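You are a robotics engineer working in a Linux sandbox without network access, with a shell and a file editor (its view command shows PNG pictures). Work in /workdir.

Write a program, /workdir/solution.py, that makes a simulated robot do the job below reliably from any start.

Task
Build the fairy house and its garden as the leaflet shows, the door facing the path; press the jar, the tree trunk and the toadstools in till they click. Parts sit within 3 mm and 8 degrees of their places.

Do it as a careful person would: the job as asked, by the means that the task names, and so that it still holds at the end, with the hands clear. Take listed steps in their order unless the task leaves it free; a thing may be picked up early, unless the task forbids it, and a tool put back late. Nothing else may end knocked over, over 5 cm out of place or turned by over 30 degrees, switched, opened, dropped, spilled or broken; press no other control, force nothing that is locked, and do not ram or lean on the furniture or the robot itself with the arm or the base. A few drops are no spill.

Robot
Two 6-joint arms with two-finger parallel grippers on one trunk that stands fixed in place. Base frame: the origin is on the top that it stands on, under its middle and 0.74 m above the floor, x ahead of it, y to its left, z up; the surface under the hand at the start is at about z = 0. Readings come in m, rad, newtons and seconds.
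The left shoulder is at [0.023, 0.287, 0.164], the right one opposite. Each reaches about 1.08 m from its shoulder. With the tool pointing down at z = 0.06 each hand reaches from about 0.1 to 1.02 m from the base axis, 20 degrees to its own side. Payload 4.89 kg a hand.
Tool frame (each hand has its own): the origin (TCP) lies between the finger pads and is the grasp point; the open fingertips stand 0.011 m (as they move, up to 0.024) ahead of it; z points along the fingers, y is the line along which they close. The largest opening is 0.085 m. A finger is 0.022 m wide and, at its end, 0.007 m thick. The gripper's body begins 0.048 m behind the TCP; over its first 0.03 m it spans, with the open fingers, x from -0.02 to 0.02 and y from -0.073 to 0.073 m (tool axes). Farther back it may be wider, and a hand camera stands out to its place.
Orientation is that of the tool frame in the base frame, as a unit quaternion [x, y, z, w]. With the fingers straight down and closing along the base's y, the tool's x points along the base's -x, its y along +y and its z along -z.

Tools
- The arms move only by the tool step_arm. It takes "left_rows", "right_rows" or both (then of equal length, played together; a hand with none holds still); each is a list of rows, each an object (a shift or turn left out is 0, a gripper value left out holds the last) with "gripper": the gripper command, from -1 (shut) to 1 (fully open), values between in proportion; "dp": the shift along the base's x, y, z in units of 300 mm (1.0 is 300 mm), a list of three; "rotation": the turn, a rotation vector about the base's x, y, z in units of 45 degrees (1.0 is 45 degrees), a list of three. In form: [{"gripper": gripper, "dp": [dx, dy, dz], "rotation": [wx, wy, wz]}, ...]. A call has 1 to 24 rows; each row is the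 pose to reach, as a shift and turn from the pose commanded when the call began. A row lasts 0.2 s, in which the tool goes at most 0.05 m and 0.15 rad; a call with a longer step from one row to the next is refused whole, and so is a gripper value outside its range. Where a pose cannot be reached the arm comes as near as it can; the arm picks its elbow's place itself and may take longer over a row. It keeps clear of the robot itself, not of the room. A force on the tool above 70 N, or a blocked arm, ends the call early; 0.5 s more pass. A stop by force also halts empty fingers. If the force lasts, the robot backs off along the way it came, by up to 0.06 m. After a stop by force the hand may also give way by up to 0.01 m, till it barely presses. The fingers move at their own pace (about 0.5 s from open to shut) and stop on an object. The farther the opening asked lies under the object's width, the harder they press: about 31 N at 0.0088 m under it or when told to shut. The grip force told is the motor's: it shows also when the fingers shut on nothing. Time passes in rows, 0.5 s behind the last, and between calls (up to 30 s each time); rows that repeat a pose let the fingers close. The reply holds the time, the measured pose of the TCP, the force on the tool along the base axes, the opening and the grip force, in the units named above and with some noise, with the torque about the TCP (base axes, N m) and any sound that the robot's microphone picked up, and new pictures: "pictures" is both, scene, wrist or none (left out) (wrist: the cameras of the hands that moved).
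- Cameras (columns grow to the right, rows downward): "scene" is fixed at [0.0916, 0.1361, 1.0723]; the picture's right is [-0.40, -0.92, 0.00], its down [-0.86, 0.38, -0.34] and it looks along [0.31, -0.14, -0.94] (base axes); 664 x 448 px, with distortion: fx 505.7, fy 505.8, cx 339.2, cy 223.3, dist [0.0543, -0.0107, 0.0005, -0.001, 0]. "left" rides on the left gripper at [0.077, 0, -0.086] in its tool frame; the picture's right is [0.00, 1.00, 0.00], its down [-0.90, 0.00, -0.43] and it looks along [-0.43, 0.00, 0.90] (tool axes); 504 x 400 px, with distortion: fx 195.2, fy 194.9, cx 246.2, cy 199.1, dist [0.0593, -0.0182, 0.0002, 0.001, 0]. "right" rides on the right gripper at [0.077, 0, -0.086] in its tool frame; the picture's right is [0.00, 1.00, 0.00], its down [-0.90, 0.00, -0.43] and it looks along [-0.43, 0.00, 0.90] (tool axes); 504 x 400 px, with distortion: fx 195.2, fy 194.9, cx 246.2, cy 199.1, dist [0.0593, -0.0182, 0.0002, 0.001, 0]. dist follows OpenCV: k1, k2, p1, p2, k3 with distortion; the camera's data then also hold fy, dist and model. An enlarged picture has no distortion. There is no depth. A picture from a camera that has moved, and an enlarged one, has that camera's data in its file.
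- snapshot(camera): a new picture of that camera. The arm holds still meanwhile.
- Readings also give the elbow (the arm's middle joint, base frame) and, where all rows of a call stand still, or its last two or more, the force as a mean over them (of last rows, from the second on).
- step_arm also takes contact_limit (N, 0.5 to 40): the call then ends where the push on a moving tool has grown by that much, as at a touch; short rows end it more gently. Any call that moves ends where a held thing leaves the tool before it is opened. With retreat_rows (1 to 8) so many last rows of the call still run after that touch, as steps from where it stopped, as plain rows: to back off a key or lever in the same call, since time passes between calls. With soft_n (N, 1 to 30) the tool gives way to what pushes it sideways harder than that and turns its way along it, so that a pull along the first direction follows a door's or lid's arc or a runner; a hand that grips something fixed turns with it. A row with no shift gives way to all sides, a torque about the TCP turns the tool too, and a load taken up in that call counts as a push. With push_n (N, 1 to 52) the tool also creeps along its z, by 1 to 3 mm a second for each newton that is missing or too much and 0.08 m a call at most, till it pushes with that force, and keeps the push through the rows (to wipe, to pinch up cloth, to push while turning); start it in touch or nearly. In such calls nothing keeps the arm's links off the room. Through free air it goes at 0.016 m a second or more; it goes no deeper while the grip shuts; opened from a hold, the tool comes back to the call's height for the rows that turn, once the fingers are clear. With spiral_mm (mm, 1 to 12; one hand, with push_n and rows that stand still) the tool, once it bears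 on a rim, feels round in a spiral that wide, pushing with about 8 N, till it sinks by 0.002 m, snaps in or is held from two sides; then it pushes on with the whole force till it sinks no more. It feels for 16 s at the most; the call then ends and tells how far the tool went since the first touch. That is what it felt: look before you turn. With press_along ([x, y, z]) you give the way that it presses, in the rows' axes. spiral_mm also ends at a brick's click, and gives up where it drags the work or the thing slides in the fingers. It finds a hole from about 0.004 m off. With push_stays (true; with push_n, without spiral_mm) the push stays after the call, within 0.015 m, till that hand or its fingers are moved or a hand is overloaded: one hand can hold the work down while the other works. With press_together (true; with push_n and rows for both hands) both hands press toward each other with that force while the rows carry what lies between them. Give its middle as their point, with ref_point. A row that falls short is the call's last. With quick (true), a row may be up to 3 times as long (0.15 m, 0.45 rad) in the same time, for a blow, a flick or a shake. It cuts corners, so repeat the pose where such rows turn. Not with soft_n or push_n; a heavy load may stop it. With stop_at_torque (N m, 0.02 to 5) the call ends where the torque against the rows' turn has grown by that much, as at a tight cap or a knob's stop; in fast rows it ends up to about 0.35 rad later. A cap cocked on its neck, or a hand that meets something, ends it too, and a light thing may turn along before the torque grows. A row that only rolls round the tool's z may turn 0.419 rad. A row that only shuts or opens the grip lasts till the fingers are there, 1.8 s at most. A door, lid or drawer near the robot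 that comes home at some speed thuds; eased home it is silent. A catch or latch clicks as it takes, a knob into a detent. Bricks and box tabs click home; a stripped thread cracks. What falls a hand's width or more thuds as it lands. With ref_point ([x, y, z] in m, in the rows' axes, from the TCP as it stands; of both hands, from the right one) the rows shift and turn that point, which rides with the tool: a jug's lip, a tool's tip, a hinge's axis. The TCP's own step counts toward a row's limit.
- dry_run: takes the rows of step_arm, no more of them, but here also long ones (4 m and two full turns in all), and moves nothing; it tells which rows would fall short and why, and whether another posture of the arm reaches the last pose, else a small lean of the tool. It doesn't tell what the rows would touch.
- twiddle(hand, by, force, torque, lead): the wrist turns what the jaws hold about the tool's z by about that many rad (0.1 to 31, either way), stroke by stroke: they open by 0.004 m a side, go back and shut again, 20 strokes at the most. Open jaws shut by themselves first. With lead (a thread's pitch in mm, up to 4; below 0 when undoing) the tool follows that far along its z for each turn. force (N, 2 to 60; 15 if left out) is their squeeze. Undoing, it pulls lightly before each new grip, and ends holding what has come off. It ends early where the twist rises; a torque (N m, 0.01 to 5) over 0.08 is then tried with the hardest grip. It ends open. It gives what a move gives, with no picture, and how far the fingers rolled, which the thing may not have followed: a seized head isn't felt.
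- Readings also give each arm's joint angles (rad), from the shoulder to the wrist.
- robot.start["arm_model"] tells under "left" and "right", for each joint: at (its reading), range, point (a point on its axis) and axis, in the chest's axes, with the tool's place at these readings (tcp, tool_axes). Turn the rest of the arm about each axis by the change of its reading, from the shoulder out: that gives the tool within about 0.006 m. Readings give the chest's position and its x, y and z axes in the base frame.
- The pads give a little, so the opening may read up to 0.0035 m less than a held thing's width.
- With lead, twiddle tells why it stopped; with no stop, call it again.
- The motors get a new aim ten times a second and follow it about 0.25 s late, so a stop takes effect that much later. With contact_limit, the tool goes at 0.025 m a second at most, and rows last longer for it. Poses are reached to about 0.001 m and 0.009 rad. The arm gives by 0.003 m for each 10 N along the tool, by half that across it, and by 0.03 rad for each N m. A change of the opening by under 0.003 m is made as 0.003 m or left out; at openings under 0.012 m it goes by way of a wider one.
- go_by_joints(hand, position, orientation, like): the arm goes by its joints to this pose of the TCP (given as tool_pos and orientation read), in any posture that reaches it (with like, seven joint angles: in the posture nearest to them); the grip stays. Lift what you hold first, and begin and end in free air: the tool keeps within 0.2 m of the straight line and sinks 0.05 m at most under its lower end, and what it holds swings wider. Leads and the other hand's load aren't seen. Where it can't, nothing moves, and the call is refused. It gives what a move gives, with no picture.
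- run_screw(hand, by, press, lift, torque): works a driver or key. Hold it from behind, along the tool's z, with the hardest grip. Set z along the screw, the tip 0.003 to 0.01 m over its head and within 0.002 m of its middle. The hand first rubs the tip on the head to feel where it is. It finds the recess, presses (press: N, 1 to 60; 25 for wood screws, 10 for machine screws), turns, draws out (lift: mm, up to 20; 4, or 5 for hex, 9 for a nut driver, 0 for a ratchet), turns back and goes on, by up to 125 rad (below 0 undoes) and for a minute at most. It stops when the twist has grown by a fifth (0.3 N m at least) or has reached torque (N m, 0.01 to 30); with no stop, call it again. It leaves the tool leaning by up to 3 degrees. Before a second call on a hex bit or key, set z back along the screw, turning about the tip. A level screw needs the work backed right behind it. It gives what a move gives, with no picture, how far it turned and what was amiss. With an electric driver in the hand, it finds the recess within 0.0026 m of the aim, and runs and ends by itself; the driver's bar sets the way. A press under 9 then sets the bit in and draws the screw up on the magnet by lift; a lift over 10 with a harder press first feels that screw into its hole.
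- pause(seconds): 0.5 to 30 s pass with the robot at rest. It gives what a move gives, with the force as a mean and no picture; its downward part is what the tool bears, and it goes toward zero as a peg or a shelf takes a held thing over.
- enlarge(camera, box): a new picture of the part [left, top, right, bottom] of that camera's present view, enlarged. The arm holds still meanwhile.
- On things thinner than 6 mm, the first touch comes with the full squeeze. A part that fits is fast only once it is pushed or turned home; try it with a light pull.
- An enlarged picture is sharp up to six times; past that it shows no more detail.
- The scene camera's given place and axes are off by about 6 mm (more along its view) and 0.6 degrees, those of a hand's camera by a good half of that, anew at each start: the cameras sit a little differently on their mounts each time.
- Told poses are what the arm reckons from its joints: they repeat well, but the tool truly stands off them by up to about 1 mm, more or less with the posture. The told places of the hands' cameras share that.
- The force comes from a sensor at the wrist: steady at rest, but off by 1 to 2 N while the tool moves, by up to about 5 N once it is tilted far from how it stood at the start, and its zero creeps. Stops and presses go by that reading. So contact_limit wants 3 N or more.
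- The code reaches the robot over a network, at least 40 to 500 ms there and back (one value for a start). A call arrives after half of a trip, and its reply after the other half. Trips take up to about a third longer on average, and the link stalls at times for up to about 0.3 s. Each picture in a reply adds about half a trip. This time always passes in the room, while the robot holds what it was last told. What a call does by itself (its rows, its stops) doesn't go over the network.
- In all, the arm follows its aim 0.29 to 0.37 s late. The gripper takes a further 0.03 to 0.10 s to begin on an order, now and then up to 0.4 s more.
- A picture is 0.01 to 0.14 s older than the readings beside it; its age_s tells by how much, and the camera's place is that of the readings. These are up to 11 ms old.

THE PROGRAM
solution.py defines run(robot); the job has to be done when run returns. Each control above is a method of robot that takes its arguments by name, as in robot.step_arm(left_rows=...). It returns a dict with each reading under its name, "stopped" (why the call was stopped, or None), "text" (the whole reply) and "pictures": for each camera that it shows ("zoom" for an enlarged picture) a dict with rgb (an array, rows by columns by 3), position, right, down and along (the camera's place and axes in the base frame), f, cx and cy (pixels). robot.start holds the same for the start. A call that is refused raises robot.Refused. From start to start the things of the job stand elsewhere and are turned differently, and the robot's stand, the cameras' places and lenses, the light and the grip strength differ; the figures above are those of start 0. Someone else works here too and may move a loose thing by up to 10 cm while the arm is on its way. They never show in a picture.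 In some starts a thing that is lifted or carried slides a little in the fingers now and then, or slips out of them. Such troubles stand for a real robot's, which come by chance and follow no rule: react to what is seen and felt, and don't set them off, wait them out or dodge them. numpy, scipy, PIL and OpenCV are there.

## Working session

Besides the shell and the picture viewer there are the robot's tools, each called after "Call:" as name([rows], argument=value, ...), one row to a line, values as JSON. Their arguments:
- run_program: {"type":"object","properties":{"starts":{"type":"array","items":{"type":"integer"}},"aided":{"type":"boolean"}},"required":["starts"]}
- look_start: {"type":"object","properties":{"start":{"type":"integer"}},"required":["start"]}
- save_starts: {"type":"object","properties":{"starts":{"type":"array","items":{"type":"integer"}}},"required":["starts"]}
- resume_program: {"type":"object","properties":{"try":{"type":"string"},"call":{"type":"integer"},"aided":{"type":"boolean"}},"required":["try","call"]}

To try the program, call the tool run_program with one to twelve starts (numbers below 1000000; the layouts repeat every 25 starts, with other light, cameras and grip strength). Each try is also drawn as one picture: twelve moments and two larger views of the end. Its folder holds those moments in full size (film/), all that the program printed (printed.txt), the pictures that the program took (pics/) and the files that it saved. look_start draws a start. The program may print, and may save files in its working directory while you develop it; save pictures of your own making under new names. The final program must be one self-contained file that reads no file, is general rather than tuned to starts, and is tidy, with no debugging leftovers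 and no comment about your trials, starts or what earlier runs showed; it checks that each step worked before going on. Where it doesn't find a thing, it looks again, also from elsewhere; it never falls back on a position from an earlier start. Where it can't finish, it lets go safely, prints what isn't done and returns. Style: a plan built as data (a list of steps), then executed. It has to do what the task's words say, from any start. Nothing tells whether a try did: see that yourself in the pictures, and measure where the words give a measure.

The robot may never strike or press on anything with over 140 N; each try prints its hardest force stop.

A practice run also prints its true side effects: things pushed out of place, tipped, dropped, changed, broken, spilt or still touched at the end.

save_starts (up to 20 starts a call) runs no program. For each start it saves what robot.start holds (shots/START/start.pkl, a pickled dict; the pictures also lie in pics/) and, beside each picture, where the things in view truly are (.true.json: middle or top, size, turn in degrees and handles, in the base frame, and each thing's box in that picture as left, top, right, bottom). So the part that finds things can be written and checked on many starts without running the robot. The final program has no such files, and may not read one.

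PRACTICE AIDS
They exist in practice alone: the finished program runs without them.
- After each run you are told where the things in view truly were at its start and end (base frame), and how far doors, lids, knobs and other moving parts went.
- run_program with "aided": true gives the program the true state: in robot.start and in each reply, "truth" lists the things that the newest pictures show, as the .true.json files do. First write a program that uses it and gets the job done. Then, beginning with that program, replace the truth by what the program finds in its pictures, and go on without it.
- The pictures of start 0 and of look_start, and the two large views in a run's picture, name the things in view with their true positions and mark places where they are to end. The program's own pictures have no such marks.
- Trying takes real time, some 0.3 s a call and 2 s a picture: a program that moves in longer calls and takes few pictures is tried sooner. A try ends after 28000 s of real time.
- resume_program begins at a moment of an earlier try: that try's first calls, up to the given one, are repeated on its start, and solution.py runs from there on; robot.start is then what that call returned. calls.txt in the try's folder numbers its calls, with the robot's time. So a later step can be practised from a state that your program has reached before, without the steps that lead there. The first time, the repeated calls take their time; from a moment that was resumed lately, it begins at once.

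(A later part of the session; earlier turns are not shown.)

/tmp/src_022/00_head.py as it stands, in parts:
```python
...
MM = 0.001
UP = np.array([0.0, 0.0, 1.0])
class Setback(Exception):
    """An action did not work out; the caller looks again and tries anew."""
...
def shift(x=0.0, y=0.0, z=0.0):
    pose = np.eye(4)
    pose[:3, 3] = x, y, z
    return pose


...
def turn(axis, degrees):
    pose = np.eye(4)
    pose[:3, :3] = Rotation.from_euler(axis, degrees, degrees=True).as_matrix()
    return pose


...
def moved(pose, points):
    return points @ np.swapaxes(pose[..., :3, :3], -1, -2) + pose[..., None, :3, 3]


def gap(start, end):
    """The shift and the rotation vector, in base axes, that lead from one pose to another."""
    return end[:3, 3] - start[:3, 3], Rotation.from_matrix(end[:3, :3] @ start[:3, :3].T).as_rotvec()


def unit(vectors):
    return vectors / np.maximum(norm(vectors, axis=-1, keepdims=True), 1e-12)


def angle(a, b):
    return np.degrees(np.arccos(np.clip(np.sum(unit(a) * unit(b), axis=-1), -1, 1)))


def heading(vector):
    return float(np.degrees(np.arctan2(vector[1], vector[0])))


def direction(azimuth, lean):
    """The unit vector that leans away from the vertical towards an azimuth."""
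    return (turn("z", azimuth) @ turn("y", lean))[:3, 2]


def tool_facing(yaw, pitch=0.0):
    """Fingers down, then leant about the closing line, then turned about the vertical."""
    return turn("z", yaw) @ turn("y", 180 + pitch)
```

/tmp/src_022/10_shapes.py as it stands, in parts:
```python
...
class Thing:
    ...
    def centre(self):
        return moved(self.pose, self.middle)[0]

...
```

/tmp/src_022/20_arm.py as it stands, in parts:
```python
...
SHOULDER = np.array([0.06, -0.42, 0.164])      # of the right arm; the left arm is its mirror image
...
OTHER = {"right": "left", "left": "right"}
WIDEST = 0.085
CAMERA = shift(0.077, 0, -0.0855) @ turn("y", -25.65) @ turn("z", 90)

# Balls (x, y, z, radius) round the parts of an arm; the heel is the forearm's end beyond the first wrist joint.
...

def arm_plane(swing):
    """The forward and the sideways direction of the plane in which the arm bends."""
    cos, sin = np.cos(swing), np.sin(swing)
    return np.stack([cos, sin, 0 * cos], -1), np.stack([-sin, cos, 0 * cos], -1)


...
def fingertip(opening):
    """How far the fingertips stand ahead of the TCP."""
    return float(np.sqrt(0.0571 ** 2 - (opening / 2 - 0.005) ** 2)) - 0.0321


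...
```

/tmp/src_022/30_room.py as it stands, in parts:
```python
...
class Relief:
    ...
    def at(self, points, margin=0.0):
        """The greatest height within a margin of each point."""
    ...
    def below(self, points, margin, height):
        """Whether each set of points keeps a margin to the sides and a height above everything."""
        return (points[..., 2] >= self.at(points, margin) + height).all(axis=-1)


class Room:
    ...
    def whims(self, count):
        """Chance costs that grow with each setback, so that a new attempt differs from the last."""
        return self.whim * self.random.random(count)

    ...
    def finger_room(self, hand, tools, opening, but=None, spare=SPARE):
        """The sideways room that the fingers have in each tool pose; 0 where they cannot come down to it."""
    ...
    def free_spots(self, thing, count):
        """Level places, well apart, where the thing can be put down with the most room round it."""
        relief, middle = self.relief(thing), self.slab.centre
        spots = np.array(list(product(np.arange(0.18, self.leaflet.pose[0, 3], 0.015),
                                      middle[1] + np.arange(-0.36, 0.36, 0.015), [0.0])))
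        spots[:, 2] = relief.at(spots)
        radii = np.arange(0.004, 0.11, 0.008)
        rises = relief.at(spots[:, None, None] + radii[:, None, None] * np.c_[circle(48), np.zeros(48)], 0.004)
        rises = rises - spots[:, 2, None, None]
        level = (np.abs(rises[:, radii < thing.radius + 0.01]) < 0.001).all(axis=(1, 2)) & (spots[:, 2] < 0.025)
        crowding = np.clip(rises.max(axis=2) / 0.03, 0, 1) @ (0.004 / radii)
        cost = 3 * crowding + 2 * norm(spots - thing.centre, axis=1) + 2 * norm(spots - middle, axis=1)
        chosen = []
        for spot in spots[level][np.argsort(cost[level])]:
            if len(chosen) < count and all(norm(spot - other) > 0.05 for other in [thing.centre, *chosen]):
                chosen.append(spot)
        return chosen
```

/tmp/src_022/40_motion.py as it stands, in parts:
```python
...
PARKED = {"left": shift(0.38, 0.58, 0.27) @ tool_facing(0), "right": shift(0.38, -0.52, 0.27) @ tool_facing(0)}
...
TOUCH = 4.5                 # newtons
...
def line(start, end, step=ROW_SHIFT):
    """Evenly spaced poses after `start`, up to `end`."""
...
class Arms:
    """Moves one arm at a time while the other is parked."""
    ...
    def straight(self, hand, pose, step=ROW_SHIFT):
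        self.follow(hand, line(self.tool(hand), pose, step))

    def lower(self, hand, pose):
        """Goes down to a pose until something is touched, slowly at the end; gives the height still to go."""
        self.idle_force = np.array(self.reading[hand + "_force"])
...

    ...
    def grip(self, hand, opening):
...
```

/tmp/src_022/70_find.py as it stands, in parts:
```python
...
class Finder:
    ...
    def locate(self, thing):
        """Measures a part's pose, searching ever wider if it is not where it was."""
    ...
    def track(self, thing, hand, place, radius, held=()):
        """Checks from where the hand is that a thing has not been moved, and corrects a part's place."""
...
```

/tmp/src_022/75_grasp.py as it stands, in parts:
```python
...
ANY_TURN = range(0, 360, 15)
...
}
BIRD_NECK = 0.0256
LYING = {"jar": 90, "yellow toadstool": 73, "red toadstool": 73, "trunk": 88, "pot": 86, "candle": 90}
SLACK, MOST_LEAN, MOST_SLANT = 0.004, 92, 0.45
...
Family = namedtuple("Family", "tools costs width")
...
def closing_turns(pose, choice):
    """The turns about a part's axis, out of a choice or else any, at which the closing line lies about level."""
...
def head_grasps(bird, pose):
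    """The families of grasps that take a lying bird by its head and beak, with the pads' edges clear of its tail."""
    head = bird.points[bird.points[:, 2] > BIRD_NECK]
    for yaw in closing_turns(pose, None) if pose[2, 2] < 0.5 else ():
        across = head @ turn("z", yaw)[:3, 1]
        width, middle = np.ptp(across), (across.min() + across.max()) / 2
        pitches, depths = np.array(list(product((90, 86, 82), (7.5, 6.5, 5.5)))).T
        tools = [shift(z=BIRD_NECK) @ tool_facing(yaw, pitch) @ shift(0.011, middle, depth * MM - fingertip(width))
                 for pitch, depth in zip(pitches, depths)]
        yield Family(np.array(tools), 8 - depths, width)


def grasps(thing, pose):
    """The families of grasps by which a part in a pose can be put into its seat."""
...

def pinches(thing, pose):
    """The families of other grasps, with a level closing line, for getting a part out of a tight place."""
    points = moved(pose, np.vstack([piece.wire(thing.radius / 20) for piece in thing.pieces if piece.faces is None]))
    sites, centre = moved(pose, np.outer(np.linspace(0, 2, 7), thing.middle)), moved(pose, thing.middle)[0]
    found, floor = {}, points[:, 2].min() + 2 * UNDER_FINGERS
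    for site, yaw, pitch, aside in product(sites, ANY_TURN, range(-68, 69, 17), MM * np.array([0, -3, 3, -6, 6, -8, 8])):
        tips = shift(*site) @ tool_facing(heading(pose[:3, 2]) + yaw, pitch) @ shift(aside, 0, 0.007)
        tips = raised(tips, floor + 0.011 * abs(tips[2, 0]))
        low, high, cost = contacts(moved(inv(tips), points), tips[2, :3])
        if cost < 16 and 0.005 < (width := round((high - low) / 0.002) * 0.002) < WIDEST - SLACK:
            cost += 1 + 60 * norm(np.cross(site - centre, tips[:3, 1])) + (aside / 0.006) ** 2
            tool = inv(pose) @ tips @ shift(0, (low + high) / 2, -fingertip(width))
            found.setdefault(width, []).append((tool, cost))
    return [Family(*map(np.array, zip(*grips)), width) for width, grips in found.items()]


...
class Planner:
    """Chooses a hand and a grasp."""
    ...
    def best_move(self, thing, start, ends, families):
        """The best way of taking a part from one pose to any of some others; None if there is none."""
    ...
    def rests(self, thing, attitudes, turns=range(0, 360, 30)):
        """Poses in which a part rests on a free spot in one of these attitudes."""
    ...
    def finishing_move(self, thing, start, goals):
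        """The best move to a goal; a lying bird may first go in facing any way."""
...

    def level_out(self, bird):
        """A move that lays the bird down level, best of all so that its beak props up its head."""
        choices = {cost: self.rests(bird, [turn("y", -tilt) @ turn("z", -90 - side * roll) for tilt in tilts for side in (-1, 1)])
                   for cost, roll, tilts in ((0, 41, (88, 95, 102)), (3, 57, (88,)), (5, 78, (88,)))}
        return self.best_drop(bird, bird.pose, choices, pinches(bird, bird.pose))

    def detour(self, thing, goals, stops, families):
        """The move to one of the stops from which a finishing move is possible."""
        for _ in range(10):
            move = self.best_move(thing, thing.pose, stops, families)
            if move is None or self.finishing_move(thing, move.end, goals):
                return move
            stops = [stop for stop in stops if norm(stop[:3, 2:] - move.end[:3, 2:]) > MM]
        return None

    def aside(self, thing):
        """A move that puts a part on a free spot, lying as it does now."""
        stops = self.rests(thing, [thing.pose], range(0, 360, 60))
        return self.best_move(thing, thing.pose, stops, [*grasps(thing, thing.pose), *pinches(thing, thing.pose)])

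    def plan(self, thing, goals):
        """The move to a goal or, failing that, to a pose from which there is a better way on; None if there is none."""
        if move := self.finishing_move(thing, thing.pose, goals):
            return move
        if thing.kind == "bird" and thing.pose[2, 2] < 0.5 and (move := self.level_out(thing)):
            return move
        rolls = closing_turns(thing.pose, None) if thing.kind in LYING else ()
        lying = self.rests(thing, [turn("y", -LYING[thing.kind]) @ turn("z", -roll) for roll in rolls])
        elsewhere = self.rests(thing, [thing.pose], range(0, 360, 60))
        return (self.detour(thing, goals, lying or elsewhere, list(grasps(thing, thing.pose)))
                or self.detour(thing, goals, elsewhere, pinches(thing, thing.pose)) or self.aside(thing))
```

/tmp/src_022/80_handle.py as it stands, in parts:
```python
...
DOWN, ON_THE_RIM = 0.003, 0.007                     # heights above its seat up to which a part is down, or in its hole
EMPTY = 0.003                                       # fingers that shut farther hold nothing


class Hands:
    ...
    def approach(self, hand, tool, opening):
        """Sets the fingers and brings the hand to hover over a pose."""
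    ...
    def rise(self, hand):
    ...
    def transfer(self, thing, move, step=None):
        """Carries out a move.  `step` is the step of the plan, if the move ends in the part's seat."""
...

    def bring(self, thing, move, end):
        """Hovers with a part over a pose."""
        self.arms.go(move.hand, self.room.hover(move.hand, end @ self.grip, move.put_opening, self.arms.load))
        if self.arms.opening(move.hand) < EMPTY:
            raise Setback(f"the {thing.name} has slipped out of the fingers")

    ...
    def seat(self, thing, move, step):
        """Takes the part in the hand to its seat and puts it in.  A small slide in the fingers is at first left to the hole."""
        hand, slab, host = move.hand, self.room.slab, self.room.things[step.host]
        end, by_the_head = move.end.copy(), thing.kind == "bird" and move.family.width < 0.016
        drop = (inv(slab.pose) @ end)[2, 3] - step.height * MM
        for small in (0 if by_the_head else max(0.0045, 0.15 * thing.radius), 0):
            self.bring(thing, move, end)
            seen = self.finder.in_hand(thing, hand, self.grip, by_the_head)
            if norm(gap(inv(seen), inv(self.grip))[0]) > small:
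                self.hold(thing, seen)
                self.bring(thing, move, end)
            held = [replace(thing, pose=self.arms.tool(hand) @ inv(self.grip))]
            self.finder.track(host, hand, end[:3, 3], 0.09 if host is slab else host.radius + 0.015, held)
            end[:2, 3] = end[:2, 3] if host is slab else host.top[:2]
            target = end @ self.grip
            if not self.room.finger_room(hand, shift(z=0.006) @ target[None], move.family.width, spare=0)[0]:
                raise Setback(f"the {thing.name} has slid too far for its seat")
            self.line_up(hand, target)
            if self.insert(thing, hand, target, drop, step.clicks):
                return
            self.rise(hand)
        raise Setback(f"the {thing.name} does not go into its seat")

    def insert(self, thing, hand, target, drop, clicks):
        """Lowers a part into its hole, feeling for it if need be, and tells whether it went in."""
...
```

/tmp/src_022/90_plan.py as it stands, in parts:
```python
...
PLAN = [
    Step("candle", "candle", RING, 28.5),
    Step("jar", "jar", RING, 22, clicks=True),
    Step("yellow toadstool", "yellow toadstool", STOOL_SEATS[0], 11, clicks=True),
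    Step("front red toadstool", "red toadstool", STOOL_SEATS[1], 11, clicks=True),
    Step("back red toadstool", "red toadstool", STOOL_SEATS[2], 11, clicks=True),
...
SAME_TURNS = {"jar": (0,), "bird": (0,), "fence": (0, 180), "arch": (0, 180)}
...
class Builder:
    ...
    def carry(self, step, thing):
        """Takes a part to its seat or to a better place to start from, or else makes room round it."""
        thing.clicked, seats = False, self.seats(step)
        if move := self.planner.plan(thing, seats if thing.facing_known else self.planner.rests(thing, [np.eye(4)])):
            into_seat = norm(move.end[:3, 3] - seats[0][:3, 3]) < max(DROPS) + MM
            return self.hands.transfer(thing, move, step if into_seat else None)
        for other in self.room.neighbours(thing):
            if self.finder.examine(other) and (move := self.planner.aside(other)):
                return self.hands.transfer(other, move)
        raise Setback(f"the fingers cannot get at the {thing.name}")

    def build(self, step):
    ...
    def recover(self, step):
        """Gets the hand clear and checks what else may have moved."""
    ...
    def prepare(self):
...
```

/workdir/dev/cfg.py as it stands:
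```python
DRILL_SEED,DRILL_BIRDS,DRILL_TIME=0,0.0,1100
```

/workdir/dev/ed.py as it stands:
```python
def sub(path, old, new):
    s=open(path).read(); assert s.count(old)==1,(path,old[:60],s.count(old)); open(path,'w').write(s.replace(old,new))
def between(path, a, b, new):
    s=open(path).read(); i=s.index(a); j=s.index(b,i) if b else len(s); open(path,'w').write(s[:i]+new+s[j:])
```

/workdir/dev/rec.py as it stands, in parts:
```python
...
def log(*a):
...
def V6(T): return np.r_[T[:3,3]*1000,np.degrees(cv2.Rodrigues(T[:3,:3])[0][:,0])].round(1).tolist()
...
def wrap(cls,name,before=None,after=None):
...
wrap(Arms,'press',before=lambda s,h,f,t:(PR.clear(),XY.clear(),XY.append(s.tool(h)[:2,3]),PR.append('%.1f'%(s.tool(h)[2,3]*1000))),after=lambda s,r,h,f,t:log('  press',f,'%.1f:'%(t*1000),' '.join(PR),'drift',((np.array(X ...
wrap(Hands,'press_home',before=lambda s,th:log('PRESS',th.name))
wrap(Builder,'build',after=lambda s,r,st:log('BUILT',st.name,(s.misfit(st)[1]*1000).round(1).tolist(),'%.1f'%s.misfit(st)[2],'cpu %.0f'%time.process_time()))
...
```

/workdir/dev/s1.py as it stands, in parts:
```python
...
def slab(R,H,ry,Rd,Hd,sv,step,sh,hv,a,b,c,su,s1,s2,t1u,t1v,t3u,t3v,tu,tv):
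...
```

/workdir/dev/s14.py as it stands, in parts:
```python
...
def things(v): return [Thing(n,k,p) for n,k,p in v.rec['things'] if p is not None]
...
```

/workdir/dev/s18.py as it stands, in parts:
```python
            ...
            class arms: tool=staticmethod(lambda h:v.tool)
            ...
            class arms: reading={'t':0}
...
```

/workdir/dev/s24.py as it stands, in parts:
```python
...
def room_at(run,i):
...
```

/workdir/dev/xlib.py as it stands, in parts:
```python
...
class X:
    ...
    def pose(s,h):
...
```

```bash
cd /workdir && cat > /tmp/e.py <<'E'
import sys; sys.path.insert(0,'dev')
from ed import *
g='src/75_grasp.py'
sub(g,'"pot": 86, "candle": 90}','"pot": 86, "candle": 90, "bird": 84}')
sub(g,'''        width, middle = np.ptp(across), (across.min() + across.max()) / 2
        pitches, depths = np.array(list(product((90, 86, 82), (7.5, 6.5, 5.5)))).T
''','''        width, middle = min(np.ptp(across), HEAD_AND_BEAK), (across.min() + across.max()) / 2
        pitches, depths = np.array(list(product((82, 86, 90, 97, 104, 110), (7.5, 6.5, 5.5, 4.5)))).T
''')
sub(g,'yield Family(np.array(tools), 8 - depths, width)','yield Family(np.array(tools), 8 - depths, width)')
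sub(g,'BIRD_NECK = 0.0256','BIRD_NECK, HEAD_AND_BEAK = 0.0256, 0.015')
sub(g,'''def pinches(thing, pose):''','''def pinches(thing, pose, most_unsafe):''')
sub(g,'if cost < 16 and','if cost < most_unsafe and')
between(g,'    def level_out(self, bird):',None,'''    def detour(self, thing, goals, stops, families):
        """The move to one of the stops from which a finishing move is possible."""
        for _ in range(12):
            move = self.best_move(thing, thing.pose, stops, families)
            if move is None or self.finishing_move(thing, move.end, goals):
                return move
            varied = 3 if move.end[2, 2] > 0.99 else 2      # an upright part tries other spots, a lying one other bearings
            stops = [stop for stop in stops if norm(stop[:3, varied] - move.end[:3, varied]) > MM]
        return None

    def pinches(self, thing):
        """Other grasps; after some setbacks only the safe ones."""
        return pinches(thing, thing.pose, 16 if self.room.whim < 1 else 6)

    def aside(self, thing):
        """A move that puts a part on a free spot, lying as it does now."""
        stops = self.rests(thing, [thing.pose], range(0, 360, 60))
        return self.best_move(thing, thing.pose, stops, [*grasps(thing, thing.pose), *self.pinches(thing)])

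    def plan(self, thing, goals):
        """The move to a goal or, failing that, to a pose from which there is a better way on; None if there is none."""
        if move := self.finishing_move(thing, thing.pose, goals):
            return move
        rolls = closing_turns(thing.pose, None) if thing.kind in LYING else ()
        lying = self.rests(thing, [turn("y", -LYING[thing.kind]) @ turn("z", -roll) for roll in rolls])
        elsewhere = self.rests(thing, [thing.pose])
        return (self.detour(thing, goals, lying or elsewhere, list(grasps(thing, thing.pose)))
                or self.detour(thing, goals, elsewhere, self.pinches(thing)) or self.aside(thing))

    def shove(self, thing):
        """A hand, and its first and last pose, for pushing a part into the open with the shut fingertips."""
        points, relief = moved(thing.pose, thing.points), self.room.relief(thing)

        def crowding(azimuth):
            path = points + direction(azimuth, 90) * np.array([0.01, 0.02, 0.04])[:, None, None]
            sunk = [np.maximum(relief.at(path, margin) - path[..., 2], 0).mean() for margin in (0, 0.02)]
            return 10 * sunk[0] + sunk[1] + 0.1 * max(0, CRAMPED - from_shoulders(path[-1, 0])) + MM * self.room.whims(1)[0]

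        low, high = points[:, 2].min(), points[:, 2].max()
        for azimuth in sorted(ANY_TURN, key=crowding)[:10]:
            way, tools = direction(azimuth, 90), []
            for pitch, yaw, height in product((0, -20, 20, -45, 45), (90, -90, 0, 180), (low + 0.002, high - 0.006)):
                tips = shift(*thing.centre[:2], max(height, low + 0.002) + 0.011 * abs(np.sin(np.radians(pitch))))
                tools.append(tips @ tool_facing(azimuth + yaw, pitch) @ shift(z=-fingertip(0)))
            run_up = np.linspace(np.min((points - thing.centre) @ way) - 0.016, 0.015, 8)
            for hand in PARKED:
                rooms = [self.room.finger_room(hand, shift(*way * along) @ np.array(tools), 0, thing) for along in run_up]
                rooms.append(self.room.finger_room(hand, shift(*way * run_up[0]) @ np.array(tools), 0))
                for tool in np.array(tools)[np.all(rooms, axis=0)][:1]:
                    return hand, shift(*way * run_up[0]) @ tool, shift(*way * run_up[-1]) @ tool
        raise Setback(f"the fingers cannot get at the {thing.name}")


''')
r='src/30_room.py'
sub(r,'''        level = (np.abs(''','''        level = (np.abs(''')
sub(r,'''& (spots[:, 2] < 0.025)
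''','''& (spots[:, 2] < 0.025)
        level &= from_shoulders(spots) > CRAMPED
''')
a='src/20_arm.py'
sub(a,'''WIDEST = 0.085
''','''WIDEST = 0.085
CRAMPED = 0.28                                  # nearer to a shoulder than this, the fingers cannot point straight down
''')
sub(a,'''def arm_plane(swing):''','''def from_shoulders(places):
    return np.hypot(places[..., 0] - SHOULDER[0], np.abs(places[..., 1]) + SHOULDER[1])


def arm_plane(swing):''')
h='src/80_handle.py'
sub(h,'thing.kind == "bird" and move.family.width < 0.016','thing.kind == "bird" and move.family.width <= HEAD_AND_BEAK')
sub(h,'''            self.finder.track(host, hand, end[:3, 3], 0.09 if host is slab else host.radius + 0.015, held)
''','''            if host is not slab or angle((self.arms.tool(hand) @ CAMERA)[:3, 3] - end[:3, 3], UP) < STEEP_ENOUGH:
                self.finder.track(host, hand, end[:3, 3], 0.09 if host is slab else host.radius + 0.015, held)
''')
sub(h,'''EMPTY = 0.003                                       # fingers that shut farther hold nothing
''','''EMPTY = 0.003                                       # fingers that shut farther hold nothing
STEEP_ENOUGH = 55                                   # degrees from the vertical, up to which a view shows the slab well
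''')
sub(h,'''    def bring(self, thing, move, end):''','''    def shove(self, thing, hand, start, end):
        """Pushes a part along with the shut fingertips."""
        self.approach(hand, start, 0)
        if self.arms.lower(hand, start) > 0.002:
            raise Setback(f"the fingers met something on their way to the {thing.name}")
        self.arms.run(hand, line(start, end, 0.004), contact_limit=TOUCH)
        reached = self.arms.tool(hand)
        thing.pose = shift(*unit(gap(start, end)[0]) * max(0, norm(gap(start, reached)[0]) - 0.009)) @ thing.pose
        self.arms.straight(hand, line(reached, start, 0.004)[0])
        self.rise(hand)

    def bring(self, thing, move, end):''')
p='src/90_plan.py'
sub(p,'''        raise Setback(f"the fingers cannot get at the {thing.name}")
''','''        return self.hands.shove(thing, *self.planner.shove(thing))
''')
sub('dev/rec.py',"wrap(Hands,'press_home'","wrap(Hands,'shove',before=lambda s,th,h,a,b:log('SHOVE',th.name,h,V6(a),V6(b)[:3]))\nwrap(Hands,'press_home'")
E
python3 /tmp/e.py && ./build.sh && cd dev && cat load.py | head -20 && cat > s34.py <<'E'
from s24 import *
import time
class Rb: start={}
def show(run,th,m,t):
    if m is None: return print(run,None)
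    print(run,m.hand,'cost %.1f w %.1f open %.0f'%(m.cost,m.family.width*1000,m.pick_opening*1000),'lean %.0f/%.0f'%tuple(angle((p@m.grip)[:3,2],-UP) for p in(th.pose,m.end)),'closing vs axis %.0f'%angle(m.grip[:3,1],UP),'end',(moved(m.end,th.middle)[0]*1000).round(),'tilt %.0f roll %.0f low %.1f'%(angle(m.end[:3,2],UP),heading(m.end[2,:3]),1000*moved(m.end,th.points)[:,2].min()),'%.0fs'%(time.time()-t),flush=True)
S={s.name:s for s in PLAN}
for run,i,name in (('022_start2',35,'bird'),('022_start2',38,'bird'),('022_start2',47,'bird'),('022_start2',56,'bird'),('022_start13',35,'bird'),('022_start13',73,'bird'),('022_start21',59,'bird'),('022_start21',62,'bird'),('022_start21',118,'bird'),('022_start22',74,'arch'),('022_start18',34,'yellow toadstool'),('022_start18',92,'left front fence')):
    room=room_at(run,i); arms=Arms(Rb,room); arms.active='left'; pl=Planner(arms); th=room.things[name]; st=S[name]
    seat=room.slab.pose@shift(*np.r_[st.at,st.height]*MM)@turn('z',st.yaw)
    print('--',(th.centre*1000).round(),'tilt %.0f roll %.0f'%(angle(th.pose[:3,2],UP),heading(th.pose[2,:3])))
    t=time.time(); show(run,th,pl.plan(th,[seat@turn('z',a) for a in SAME_TURNS.get(st.kind,ANY_TURN)]),t)
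    t=time.time()
    try: h,a,b=pl.shove(th); print('   shove',h,(a[:3,3]*1000).round(),(b[:3,3]*1000).round(),'lean %.0f'%angle(a[:3,2],-UP),'%.1fs'%(time.time()-t))
    except Setback as e: print('   ',e)
E
python3 s34.py
```

```text
1958 solution.py
import pickle,glob,sys,cv2,numpy as np
sys.path.insert(0,'/workdir'); sys.path.insert(0,'/workdir/dev')
from solution import *
def load(path):
    d=pickle.load(open(path+'/rec.pkl','rb')); out=[]
    for r in d['rec']:
        T=r['told']; v=View(dict(rgb=cv2.imdecode(np.frombuffer(r['png'],'u1'),1),f=r['f'],cx=r['middle'][0],cy=r['middle'][1],position=T[:3,3],right=T[:3,0],down=T[:3,1],along=T[:3,2]),r.get('hand',r['tag'].split()[-1]),inv(T)@r['camera'],r['tool'],r['opening'])
        v.tag=r['tag']; v.truth=r.get('truth'); v.rec=r; out.append(v)
    return out,d['truth']
def montage(ims,cols,scale=1,out='/workdir/dev/a.png',tags=None):
    o=[]
    for i,im in enumerate(ims):
        im=np.ascontiguousarray(im[:,:,::-1])
        if scale!=1: im=cv2.resize(im,None,fx=scale,fy=scale,interpolation=cv2.INTER_AREA if scale<1 else cv2.INTER_CUBIC)
        if tags: cv2.putText(im,tags[i],(2,11),0,0.4,(0,255,255),1)
        o.append(im)
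    H=max(i.shape[0] for i in o); W=max(i.shape[1] for i in o)
    o=[cv2.copyMakeBorder(i,0,H-i.shape[0],0,W-i.shape[1],0) for i in o]
    while len(o)%cols: o.append(np.zeros_like(o[0]))
    cv2.imwrite(out,np.vstack([np.hstack(o[i:i+cols]) for i in range(0,len(o),cols)]))
-- [186. 451.   9.] tilt 107 roll -171
022_start2 left cost 4.1 w 22.0 open 36 lean 51/51 closing vs axis 76 end [360. 195.  27.] tilt 107 roll -171 low 18.0 15s
   shove left [187. 483.  27.] [208. 446.  27.] lean 45 1.2s
-- [226. 346.  27.] tilt 103 roll 163
022_start2 left cost 1.8 w 22.0 open 36 lean 17/17 closing vs axis 105 end [360. 195.  27.] tilt 103 roll 163 low 18.0 14s
   shove left [214. 352.  54.] [254. 329.  54.] lean 45 0.2s
-- [175. 393.   9.] tilt 110 roll -18
022_start2 left cost 15.4 w 24.0 open 38 lean 51/51 closing vs axis 62 end [360. 195.  27.] tilt 110 roll -18 low 18.0 27s
    the fingers cannot get at the bird
-- [158. 414.   9.] tilt 88 roll 48
022_start2 None
    the fingers cannot get at the bird
-- [286. 485.   8.] tilt 87 roll 167
022_start13 left cost 1.1 w 15.0 open 29 lean 17/20 closing vs axis 90 end [390. 174.  30.] tilt 84 roll 167 low 22.0 1s
   shove left [256. 494.  29.] [301. 494.  29.] lean 20 1.0s
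-- [198.  64.   9.] tilt 110 roll -19
022_start13 left cost 3.3 w 14.8 open 29 lean 0/26 closing vs axis 90 end [390. 174.  30.] tilt 84 roll -19 low 22.0 1s
   shove left [167.  64.  27.] [213.  64.  27.] lean 0 0.2s
-- [367. 430.   9.] tilt 103 roll 169
022_start21 left cost 3.1 w 15.0 open 29 lean 1/20 closing vs axis 90 end [330. 103.  30.] tilt 84 roll 169 low 22.0 1s
   shove left [338. 431.  29.] [379. 442.  29.] lean 20 1.5s
-- [265. 388.  26.] tilt 88 roll 167
022_start21 left cost 1.1 w 15.0 open 29 lean 16/20 closing vs axis 90 end [330. 103.  30.] tilt 84 roll 167 low 22.0 1s
   shove left [244. 394.  47.] [288. 382.  47.] lean 20 0.2s
-- [185.  79.   9.] tilt 104 roll 156
022_start21 left cost 2.1 w 14.5 open 28 lean 0/20 closing vs axis 90 end [345.  -1.  30.] tilt 84 roll 156 low 22.0 1s
   shove left [160.  79.  27.] [200.  79.  27.] lean 0 0.3s
-- [433. -56.  13.] tilt 90 roll 122
022_start22 None
   shove left [379. -56.  46.] [448. -56.  46.] lean 0 0.3s
-- [ 295. -426.   10.] tilt 72 roll 97
022_start18 right cost 13.7 w 22.0 open 30 lean 17/17 closing vs axis 48 end [ 270. -137.   32.] tilt 72 roll 97 low 22.0 7s
   shove right [ 268. -400.   47.] [ 312. -426.   47.] lean 20 0.3s
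-- [ 374. -260.   21.] tilt 91 roll 90
022_start18 right cost 1.5 w 58.0 open 72 lean 0/0 closing vs axis 90 end [ 390. -376.   21.] tilt 91 roll 90 low 18.0 42s
   shove left [ 340. -260.   47.] [ 398. -260.   47.] lean 20 0.3s
```

```bash
cd /workdir && grep -v hunch runs/022_start18/log.txt | tail -12 | cut -c1-170; cat > /tmp/e.py <<'E'
import sys; sys.path.insert(0,'dev')
from ed import *
g='src/75_grasp.py'
between(g,'        def crowding(azimuth):','        low, high = points[:, 2].min()','''        def crowding(azimuth):
            path = points + direction(azimuth, 90) * np.array([0.01, 0.02, 0.04, 0.07, 0.1])[:, None, None]
            in_the_way, nearby = (np.maximum(relief.at(path, margin) - path[..., 2], 0) for margin in (0, 0.02))
            cramped = max(0, CRAMPED - from_shoulders(path[2, 0]))
            return 10 * in_the_way[:3].mean() + nearby.mean() + 0.1 * cramped + MM * self.room.whims(1)[0]

''')
E
python3 /tmp/e.py; cat > dev/drill.py <<'E'

# ---- dev only: drills
def lay_down(b,name,rng):
    th=b.room.things[name]; b.finder.locate(th); th.built=False
    tilts=(30,40) if th.kind=='bird' else (25,)
    rolls=[float(rng.choice([180,180,160,200,150,210]))] if th.kind=='bird' else [0.,180.]
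    att=[turn('x',t)@turn('z',r) for t in tilts for r in rolls]
    if th.kind=='bird': att=[turn('x',-t)@turn('z',r) for t in tilts for r in rolls] if DRILL_FLIP else att
    ends=b.planner.rests(th,att,[float(y) for y in rng.choice(np.arange(0,360,15),5)])
    ends=[shift(z=float(rng.uniform(0,.012)))@e for e in ends]
    if th.kind!='bird':
        sl=b.room.slab; bd=b.room.things['right board']
        edge=lambda: (bd.pose@shift(float(rng.choice([-1,1]))*.1+float(rng.uniform(-.02,.02)),float(rng.uniform(-.1,.1)),.018))[:3,3]
        ends=[]
        for _ in range(30):
            A=turn('z',float(rng.uniform(0,360)))@att[0]; A=shift(*-moved(A,th.middle)[0])@A
            ends.append(shift(*edge())@shift(z=.008-moved(A,th.points)[:,2].min())@A)
        ends=[e for e in ends if b.room.relief(th).below(moved(e,th.points),.02,0)][:4]
    m=b.planner.best_move(th,th.pose,ends,list(grasps(th,th.pose)))
    log('=== LAY DOWN',name,m is not None)
    if m: b.hands.transfer(th,m)
def _run(robot):
    b=Builder(robot); b.prepare(); S={s.name:s for s in PLAN}; rng=np.random.default_rng(int(abs(robot.start['right_tool_pos'][0])*1e5)+DRILL_SEED)
    bird=b.room.things['bird']; lying=bird.pose[2,2]<.3
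    def attempt(name):
        try: b.build(S[name]); return True
        except Setback as e: log('=== FAILED',name,e); return False
    if lying or rng.random()<DRILL_BIRDS:
        attempt('tree trunk'); attempt('tree crown'); names=['bird']*6
    else:
        names=['arch','left side fence','right front fence','left front fence','right side fence']
    for i,name in enumerate(names):
        if b.arms.reading['t']>DRILL_TIME: break
        try:
            if i or not lying: lay_down(b,name,rng)
        except Setback as e: log('=== lay down failed',e); b.recover(S[name])
        if not attempt(name) and name=='bird': break
E
echo "DRILL_SEED,DRILL_BIRDS,DRILL_TIME,DRILL_FLIP=1,0.0,950,True" > dev/cfg.py; grep "LAY DOWN bird" -A9 runs/022_start13/log.txt runs/022_start21/log.txt -h | grep "PLAN bird\|examine" | cut -c1-150 | head -14; ./build.sh dev/rec.py dev/drill.py dev/cfg.py
```

```text
 849.7   lower short 1.3
 858.6 examine left front fence pic 100 0.65 [390.1, -375.9, 21.2] tilt 90 dir -105 yaw -15 True | err [-0.9, -0.9, 0.2] true tilt 90 yaw -15.0
 858.6 PLAN left front fence #405 right cost 13.0 w 58 open 72/64 lean 52/38 to [259.3, 24.6, 39.0] tilt 0 dir 23 yaw -89 SEAT
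 865.1 track left front fence pic 101 sup 0.89 moved [0.1, -1.1, -0.0] | err [-0.8, -2.1, 0.2] true tilt 90 yaw -15.0
 869.5   lower short -0.2
 871.4   holding 58.1
 880.6 in_hand left front fence pic 102 sup 0.76 foot moved [1.2, -0.6, -0.3] rot 0 belief | err [0.8, -0.1, 2.5]  seen | err [1.9, -0.7, 2.2] true tilt 0 yaw -89.0
 880.6 track slab pic 103 sup 0.83 moved [0.0, 0.0, 0.0] | err [0.8, -0.0, -0.0] true tilt 0 yaw -89.0
 886.4    #419 {'contact_limit': 4.5} [277.0, 24.5, 56.0] [0.0, 2.0, 1.1] 0.0581  in row 16 (right hand): touch; the commanded pose now lies on the row's line, as far alo
 886.4   lower short 3.4
 895.5 examine left front fence pic 105 0.58 [259.5, 23.5, 32.1] tilt 0 dir 157 yaw -89 True | err [0.5, -0.5, -0.9] true tilt 0 yaw -89.0
 895.5 BUILT left front fence [0.2, -1.0, -0.9] 0.4 cpu 256
 470.3 PLAN bird #230 left cost 1.4 w 16 open 30/30 lean 0/30 to [195.0, 84.2, 25.4] tilt 30 dir -30 yaw 60 
 502.0 examine bird pic 72 0.85 [197.9, 63.8, 8.7] tilt 110 dir -30 yaw -74 True | err [-0.1, 0.8, 0.7] true tilt 110 yaw -74.0
 502.0 PLAN bird #248 left cost 6.8 w 34 open 48/48 lean 0/67 to [180.0, 9.2, 10.3] tilt 95 dir -60 yaw 26 
 664.4 PLAN bird #307 left cost 1.3 w 16 open 30/30 lean 8/23 to [465.0, 174.1, 43.3] tilt 30 dir -135 yaw 135 
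 700.9 examine bird pic 91 0.84 [459.3, 169.3, 31.4] tilt 63 dir -135 yaw 135 True | err [-0.7, 0.3, 0.4] true tilt 64 yaw 135.0
 700.9 PLAN bird #326 left cost 4.1 w 16 open 30/30 lean 18/45 to [390.8, 14.3, 109.0] tilt 0 dir 131 yaw 89 SEAT
 775.0 PLAN bird #370 left cost 1.1 w 16 open 30/30 lean 8/23 to [495.0, 24.0, 42.2] tilt 30 dir -150 yaw 120 
 804.9 examine bird pic 107 0.71 [490.6, 22.1, 31.3] tilt 64 dir -153 yaw 117 True | err [-0.4, 0.1, 0.3] true tilt 64 yaw 117.0
 804.9 PLAN bird #388 left cost 4.3 w 16 open 30/30 lean 19/45 to [390.8, 14.2, 109.0] tilt 0 dir 135 yaw 89 SEAT
 849.1 PLAN bird #412 left cost 1.1 w 16 open 30/30 lean 8/23 to [495.0, 24.0, 49.1] tilt 30 dir 105 yaw 32 
 886.2 examine bird pic 117 0.93 [512.3, 37.1, 30.9] tilt 87 dir 93 yaw -179 True | err [0.3, 0.1, -0.1] true tilt 88 yaw -179.0
 886.2 PLAN bird #432 left cost 6.5 w 12 open 26/26 lean 1/86 to [391.9, 14.3, 106.0] tilt 0 dir 135 yaw -76 SEAT
 985.7 PLAN bird #487 left cost 1.0 w 16 open 30/30 lean 7/22 to [240.0, 54.0, 16.2] tilt 30 dir 30 yaw 103 
1017.2 examine bird pic 135 0.88 [256.3, 68.8, 9.0] tilt 100 dir 41 yaw 145 True | err [-0.7, -0.2, 0.0] true tilt 99 yaw 144.0
2087 solution.py
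```

Call:
run_program(starts=[27,46,38,52,3,7], aided=true)

```text
start 27: the program ran to its end; ended at 1016 s after 515 calls; force stops 0; side effects: none; picture: runs/023_start27/film.png
truly, at the start (base frame, m): garden slab middle [0.345, 0.0, 0.016], turned -90.0 degrees; small electric candle middle [0.266, 0.201, 0.037], turned 90.0 degrees; spotted roof middle [0.377, 0.312, 0.043], turned 90.0 degrees; chimney pot middle [0.22, 0.26, 0.022], turned 90.0 degrees; tree crown middle [0.265, 0.323, 0.037], turned 90.0 degrees; little bird middle [0.184, 0.451, 0.008], turned -130.0 degrees; picket fence middle [0.225, -0.218, 0.029], turned -90.0 degrees; picket fence middle [0.225, -0.312, 0.029], turned -90.0 degrees; picket fence middle [0.28, -0.218, 0.029], turned -90.0 degrees; picket fence middle [0.28, -0.312, 0.029], turned -90.0 degrees; garden arch middle [0.4, -0.265, 0.042], turned -90.0 degrees; cottage jar middle [0.458, 0.117, 0.039], turned -76.0 degrees; tree trunk middle [0.33, 0.195, 0.043], turned 90.0 degrees; toadstool middle [0.34, -0.203, 0.028], turned 90.0 degrees; toadstool middle [0.4, -0.144, 0.01], turned 132.0 degrees; toadstool middle [0.323, -0.405, 0.01], turned -144.0 degrees
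truly, at the end (base frame, m): garden slab middle [0.345, 0.0, 0.016], turned -90.0 degrees; small electric candle middle [0.266, 0.201, 0.037], turned 90.0 degrees; spotted roof middle [0.377, 0.312, 0.043], turned 90.0 degrees; chimney pot middle [0.22, 0.26, 0.022], turned 90.0 degrees; tree crown middle [0.399, 0.087, 0.081], turned 62.0 degrees; little bird middle [0.4, 0.087, 0.106], turned -90.0 degrees; picket fence middle [0.225, -0.218, 0.029], turned -90.0 degrees; picket fence middle [0.225, -0.312, 0.029], turned -90.0 degrees; picket fence middle [0.28, -0.218, 0.029], turned -90.0 degrees; picket fence middle [0.28, -0.312, 0.029], turned -90.0 degrees; garden arch middle [0.4, -0.265, 0.042], turned -90.0 degrees; cottage jar middle [0.458, 0.117, 0.039], turned -76.0 degrees; tree trunk middle [0.399, 0.086, 0.047], turned 75.0 degrees; toadstool middle [0.34, -0.203, 0.028], turned 90.0 degrees; toadstool middle [0.4, -0.144, 0.01], turned 132.0 degrees; toadstool middle [0.323, -0.405, 0.01], turned -144.0 degrees
bird: the bird has slid in the fingers; trying again
129 pictures, t 1016.0 cpu 234

start 46: the program ran to its end; ended at 988 s after 556 calls; force stops 0; side effects: none; picture: runs/023_start46/film.png
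truly, at the start (base frame, m): garden slab middle [0.4, 0.058, 0.016], turned -88.0 degrees; small electric candle middle [0.276, 0.216, 0.037], turned -89.0 degrees; spotted roof middle [0.426, 0.357, 0.043], turned 91.0 degrees; chimney pot middle [0.27, 0.302, 0.022], turned 91.0 degrees; tree crown middle [0.314, 0.366, 0.037], turned 91.0 degrees; little bird middle [0.366, 0.43, 0.009], turned -156.0 degrees; picket fence middle [0.263, -0.174, 0.029], turned -90.0 degrees; picket fence middle [0.263, -0.268, 0.029], turned -90.0 degrees; picket fence middle [0.318, -0.174, 0.029], turned -90.0 degrees; picket fence middle [0.318, -0.268, 0.029], turned -90.0 degrees; garden arch middle [0.438, -0.22, 0.042], turned -90.0 degrees; cottage jar middle [0.441, 0.266, 0.057], turned -54.0 degrees; tree trunk middle [0.382, 0.239, 0.043], turned 91.0 degrees; toadstool middle [0.317, -0.103, 0.01], turned -94.0 degrees; toadstool middle [0.464, -0.108, 0.01], turned -118.0 degrees; toadstool middle [0.461, -0.335, 0.01], turned -131.0 degrees
truly, at the end (base frame, m): garden slab middle [0.4, 0.058, 0.016], turned -88.0 degrees; small electric candle middle [0.276, 0.216, 0.037], turned -89.0 degrees; spotted roof middle [0.426, 0.357, 0.043], turned 91.0 degrees; chimney pot middle [0.27, 0.302, 0.022], turned 91.0 degrees; tree crown middle [0.451, 0.146, 0.081], turned 43.0 degrees; little bird middle [0.452, 0.146, 0.106], turned -88.0 degrees; picket fence middle [0.263, -0.174, 0.029], turned -90.0 degrees; picket fence middle [0.263, -0.268, 0.029], turned -90.0 degrees; picket fence middle [0.318, -0.174, 0.029], turned -90.0 degrees; picket fence middle [0.318, -0.268, 0.029], turned -90.0 degrees; garden arch middle [0.438, -0.22, 0.042], turned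 -90.0 degrees; cottage jar middle [0.441, 0.265, 0.057], turned -54.0 degrees; tree trunk middle [0.451, 0.146, 0.047], turned 83.0 degrees; toadstool middle [0.317, -0.103, 0.01], turned -94.0 degrees; toadstool middle [0.464, -0.108, 0.01], turned -118.0 degrees; toadstool middle [0.461, -0.335, 0.01], turned -131.0 degrees
bird: stopped in row 4 (left hand): the held thing left the tool; the commanded pose is now the measured one; trying again
146 pictures, t 988.2 cpu 213

start 38: the program ran to its end; ended at 961 s after 439 calls; force stops 0; side effects: none; picture: runs/023_start38/film.png
truly, at the start (base frame, m): garden slab middle [0.448, 0.099, 0.016], turned 89.0 degrees; small electric candle middle [0.237, 0.274, 0.037], turned 94.0 degrees; spotted roof middle [0.384, 0.414, 0.043], turned 91.0 degrees; chimney pot middle [0.329, 0.252, 0.015], turned -14.0 degrees; tree crown middle [0.272, 0.424, 0.037], turned 91.0 degrees; little bird middle [0.286, 0.485, 0.008], turned -146.0 degrees; picket fence middle [0.275, -0.118, 0.029], turned -90.0 degrees; picket fence middle [0.275, -0.212, 0.029], turned -90.0 degrees; picket fence middle [0.33, -0.118, 0.029], turned -90.0 degrees; picket fence middle [0.33, -0.212, 0.029], turned -90.0 degrees; garden arch middle [0.45, -0.165, 0.042], turned -90.0 degrees; cottage jar middle [0.434, 0.317, 0.047], turned 0.0 degrees; tree trunk middle [0.338, 0.296, 0.043], turned 91.0 degrees; toadstool middle [0.437, -0.052, 0.01], turned 12.0 degrees; toadstool middle [0.364, -0.326, 0.01], turned -38.0 degrees; toadstool middle [0.39, -0.227, 0.028], turned 90.0 degrees
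truly, at the end (base frame, m): garden slab middle [0.448, 0.099, 0.016], turned 89.0 degrees; small electric candle middle [0.237, 0.274, 0.037], turned 94.0 degrees; spotted roof middle [0.384, 0.414, 0.043], turned 91.0 degrees; chimney pot middle [0.329, 0.252, 0.015], turned -14.0 degrees; tree crown middle [0.392, 0.013, 0.081], turned 28.0 degrees; little bird middle [0.391, 0.013, 0.106], turned 89.0 degrees; picket fence middle [0.275, -0.118, 0.029], turned -90.0 degrees; picket fence middle [0.275, -0.212, 0.029], turned -90.0 degrees; picket fence middle [0.33, -0.118, 0.029], turned -90.0 degrees; picket fence middle [0.33, -0.212, 0.029], turned -90.0 degrees; garden arch middle [0.45, -0.165, 0.042], turned -90.0 degrees; cottage jar middle [0.434, 0.323, 0.047], turned 86.0 degrees; tree trunk middle [0.392, 0.014, 0.047], turned 72.0 degrees; toadstool middle [0.437, -0.052, 0.01], turned 12.0 degrees; toadstool middle [0.364, -0.326, 0.01], turned -38.0 degrees; toadstool middle [0.39, -0.227, 0.028], turned 90.0 degrees
118 pictures, t 959.9 cpu 193

start 52: the program ran to its end; ended at 1307 s after 493 calls; force stops 0; side effects: none; picture: runs/023_start52/film.png
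truly, at the start (base frame, m): garden slab middle [0.345, 0.0, 0.016], turned -90.0 degrees; small electric candle middle [0.266, 0.201, 0.037], turned 90.0 degrees; spotted roof middle [0.377, 0.312, 0.043], turned 90.0 degrees; chimney pot middle [0.22, 0.26, 0.022], turned 90.0 degrees; tree crown middle [0.265, 0.323, 0.037], turned 90.0 degrees; little bird middle [0.184, 0.451, 0.008], turned -130.0 degrees; picket fence middle [0.225, -0.218, 0.029], turned -90.0 degrees; picket fence middle [0.225, -0.312, 0.029], turned -90.0 degrees; picket fence middle [0.28, -0.218, 0.029], turned -90.0 degrees; picket fence middle [0.28, -0.312, 0.029], turned -90.0 degrees; garden arch middle [0.4, -0.265, 0.042], turned -90.0 degrees; cottage jar middle [0.458, 0.117, 0.039], turned -76.0 degrees; tree trunk middle [0.33, 0.195, 0.043], turned 90.0 degrees; toadstool middle [0.34, -0.203, 0.028], turned 90.0 degrees; toadstool middle [0.4, -0.144, 0.01], turned 132.0 degrees; toadstool middle [0.323, -0.405, 0.01], turned -144.0 degrees
truly, at the end (base frame, m): garden slab middle [0.345, 0.0, 0.016], turned -90.0 degrees; small electric candle middle [0.266, 0.201, 0.037], turned 90.0 degrees; spotted roof middle [0.377, 0.312, 0.043], turned 90.0 degrees; chimney pot middle [0.22, 0.26, 0.022], turned 90.0 degrees; tree crown middle [0.399, 0.087, 0.081], turned 96.0 degrees; little bird middle [0.074, 0.079, 0.009], turned 103.0 degrees; picket fence middle [0.225, -0.218, 0.029], turned -90.0 degrees; picket fence middle [0.225, -0.312, 0.029], turned -90.0 degrees; picket fence middle [0.28, -0.218, 0.029], turned -90.0 degrees; picket fence middle [0.28, -0.312, 0.029], turned -90.0 degrees; garden arch middle [0.4, -0.265, 0.042], turned -90.0 degrees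; cottage jar middle [0.458, 0.117, 0.039], turned -76.0 degrees; tree trunk middle [0.399, 0.086, 0.047], turned 73.0 degrees; toadstool middle [0.34, -0.203, 0.028], turned 90.0 degrees; toadstool middle [0.4, -0.144, 0.01], turned 132.0 degrees; toadstool middle [0.323, -0.405, 0.01], turned -144.0 degrees
bird: the fingers closed to 0 mm on the bird, which is not as planned; trying again
bird: the fingers closed to 0 mm on the bird, which is not as planned; trying again
bird: the fingers closed to 15 mm on the bird, which is not as planned; trying again
bird: the fingers cannot get at the bird; trying again
bird: the fingers cannot get at the bird; trying again
bird: the fingers cannot get at the bird; trying again
bird: the fingers cannot get at the bird; trying again
bird: the fingers cannot get at the bird; trying again
bird: the fingers cannot get at the bird; trying again
bird: the fingers cannot get at the bird; trying again
bird: the fingers cannot get at the bird; trying again
bird: the fingers cannot get at the bird; trying again
163 pictures, t 1306.5 cpu 390

start 3: the program ran to its end; ended at 612 s after 296 calls; force stops 0; side effects: none; picture: runs/023_start3/film.png
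truly, at the start (base frame, m): garden slab middle [0.395, 0.1, 0.016], turned -90.0 degrees; small electric candle middle [0.333, 0.294, 0.037], turned -156.0 degrees; spotted roof middle [0.424, 0.42, 0.043], turned 93.0 degrees; chimney pot middle [0.271, 0.36, 0.022], turned 93.0 degrees; tree crown middle [0.312, 0.425, 0.037], turned 93.0 degrees; little bird middle [0.346, 0.374, 0.024], turned -87.0 degrees; picket fence middle [0.27, -0.118, 0.029], turned -93.0 degrees; picket fence middle [0.264, -0.212, 0.029], turned -93.0 degrees; picket fence middle [0.325, -0.122, 0.029], turned -93.0 degrees; picket fence middle [0.319, -0.215, 0.029], turned -93.0 degrees; garden arch middle [0.442, -0.175, 0.042], turned -93.0 degrees; cottage jar middle [0.517, 0.275, 0.028], turned -40.0 degrees; tree trunk middle [0.384, 0.301, 0.043], turned 93.0 degrees; toadstool middle [0.316, -0.054, 0.017], turned 136.0 degrees; toadstool middle [0.506, -0.128, 0.01], turned 33.0 degrees; toadstool middle [0.509, -0.212, 0.01], turned -83.0 degrees
truly, at the end (base frame, m): garden slab middle [0.395, 0.1, 0.016], turned -90.0 degrees; small electric candle middle [0.333, 0.294, 0.037], turned -156.0 degrees; spotted roof middle [0.424, 0.42, 0.043], turned 93.0 degrees; chimney pot middle [0.271, 0.36, 0.022], turned 93.0 degrees; tree crown middle [0.312, 0.425, 0.037], turned 93.0 degrees; little bird middle [0.346, 0.374, 0.024], turned -87.0 degrees; picket fence middle [0.327, 0.028, 0.033], turned -90.0 degrees; picket fence middle [0.381, -0.007, 0.033], turned 0.0 degrees; picket fence middle [0.327, 0.172, 0.033], turned 90.0 degrees; picket fence middle [0.381, 0.207, 0.033], turned 0.0 degrees; garden arch middle [0.327, 0.1, 0.046], turned 91.0 degrees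; cottage jar middle [0.517, 0.275, 0.028], turned -40.0 degrees; tree trunk middle [0.384, 0.301, 0.043], turned 93.0 degrees; toadstool middle [0.316, -0.054, 0.017], turned 136.0 degrees; toadstool middle [0.506, -0.128, 0.01], turned 33.0 degrees; toadstool middle [0.509, -0.212, 0.01], turned -83.0 degrees
76 pictures, t 611.8 cpu 137

start 7: the program ran to its end; ended at 1100 s after 473 calls; force stops 0; side effects: none; picture: runs/023_start7/film.png
truly, at the start (base frame, m): garden slab middle [0.417, 0.137, 0.016], turned 95.0 degrees; small electric candle middle [0.25, 0.332, 0.037], turned -44.0 degrees; spotted roof middle [0.413, 0.445, 0.043], turned 92.0 degrees; chimney pot middle [0.33, 0.528, 0.015], turned -25.0 degrees; tree crown middle [0.301, 0.452, 0.037], turned 92.0 degrees; little bird middle [0.334, 0.4, 0.024], turned -88.0 degrees; picket fence middle [0.275, -0.068, 0.029], turned -90.0 degrees; picket fence middle [0.275, -0.162, 0.029], turned -90.0 degrees; picket fence middle [0.33, -0.068, 0.029], turned -90.0 degrees; picket fence middle [0.33, -0.162, 0.029], turned -90.0 degrees; garden arch middle [0.45, -0.115, 0.042], turned -90.0 degrees; cottage jar middle [0.446, 0.34, 0.047], turned 27.0 degrees; tree trunk middle [0.37, 0.326, 0.043], turned 92.0 degrees; toadstool middle [0.5, -0.178, 0.016], turned -12.0 degrees; toadstool middle [0.531, -0.087, 0.01], turned -77.0 degrees; toadstool middle [0.427, -0.267, 0.01], turned 31.0 degrees
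truly, at the end (base frame, m): garden slab middle [0.417, 0.137, 0.016], turned 95.0 degrees; small electric candle middle [0.25, 0.332, 0.037], turned -44.0 degrees; spotted roof middle [0.413, 0.445, 0.043], turned 92.0 degrees; chimney pot middle [0.33, 0.528, 0.015], turned -25.0 degrees; tree crown middle [0.301, 0.452, 0.037], turned 92.0 degrees; little bird middle [0.334, 0.4, 0.024], turned -88.0 degrees; picket fence middle [0.275, -0.068, 0.029], turned -90.0 degrees; picket fence middle [0.477, 0.215, 0.033], turned 96.0 degrees; picket fence middle [0.33, -0.068, 0.029], turned -90.0 degrees; picket fence middle [0.441, 0.031, 0.033], turned 6.0 degrees; garden arch middle [0.484, 0.143, 0.046], turned -85.0 degrees; cottage jar middle [0.446, 0.34, 0.047], turned 27.0 degrees; tree trunk middle [0.37, 0.326, 0.043], turned 92.0 degrees; toadstool middle [0.5, -0.178, 0.016], turned -12.0 degrees; toadstool middle [0.531, -0.087, 0.01], turned -77.0 degrees; toadstool middle [0.39, -0.058, 0.028], turned 36.0 degrees
left side fence: the fingers closed to 35 mm on the left side fence, which is not as planned; trying again
right front fence: the right front fence is not where it was; trying again
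126 pictures, t 1100.0 cpu 320
```

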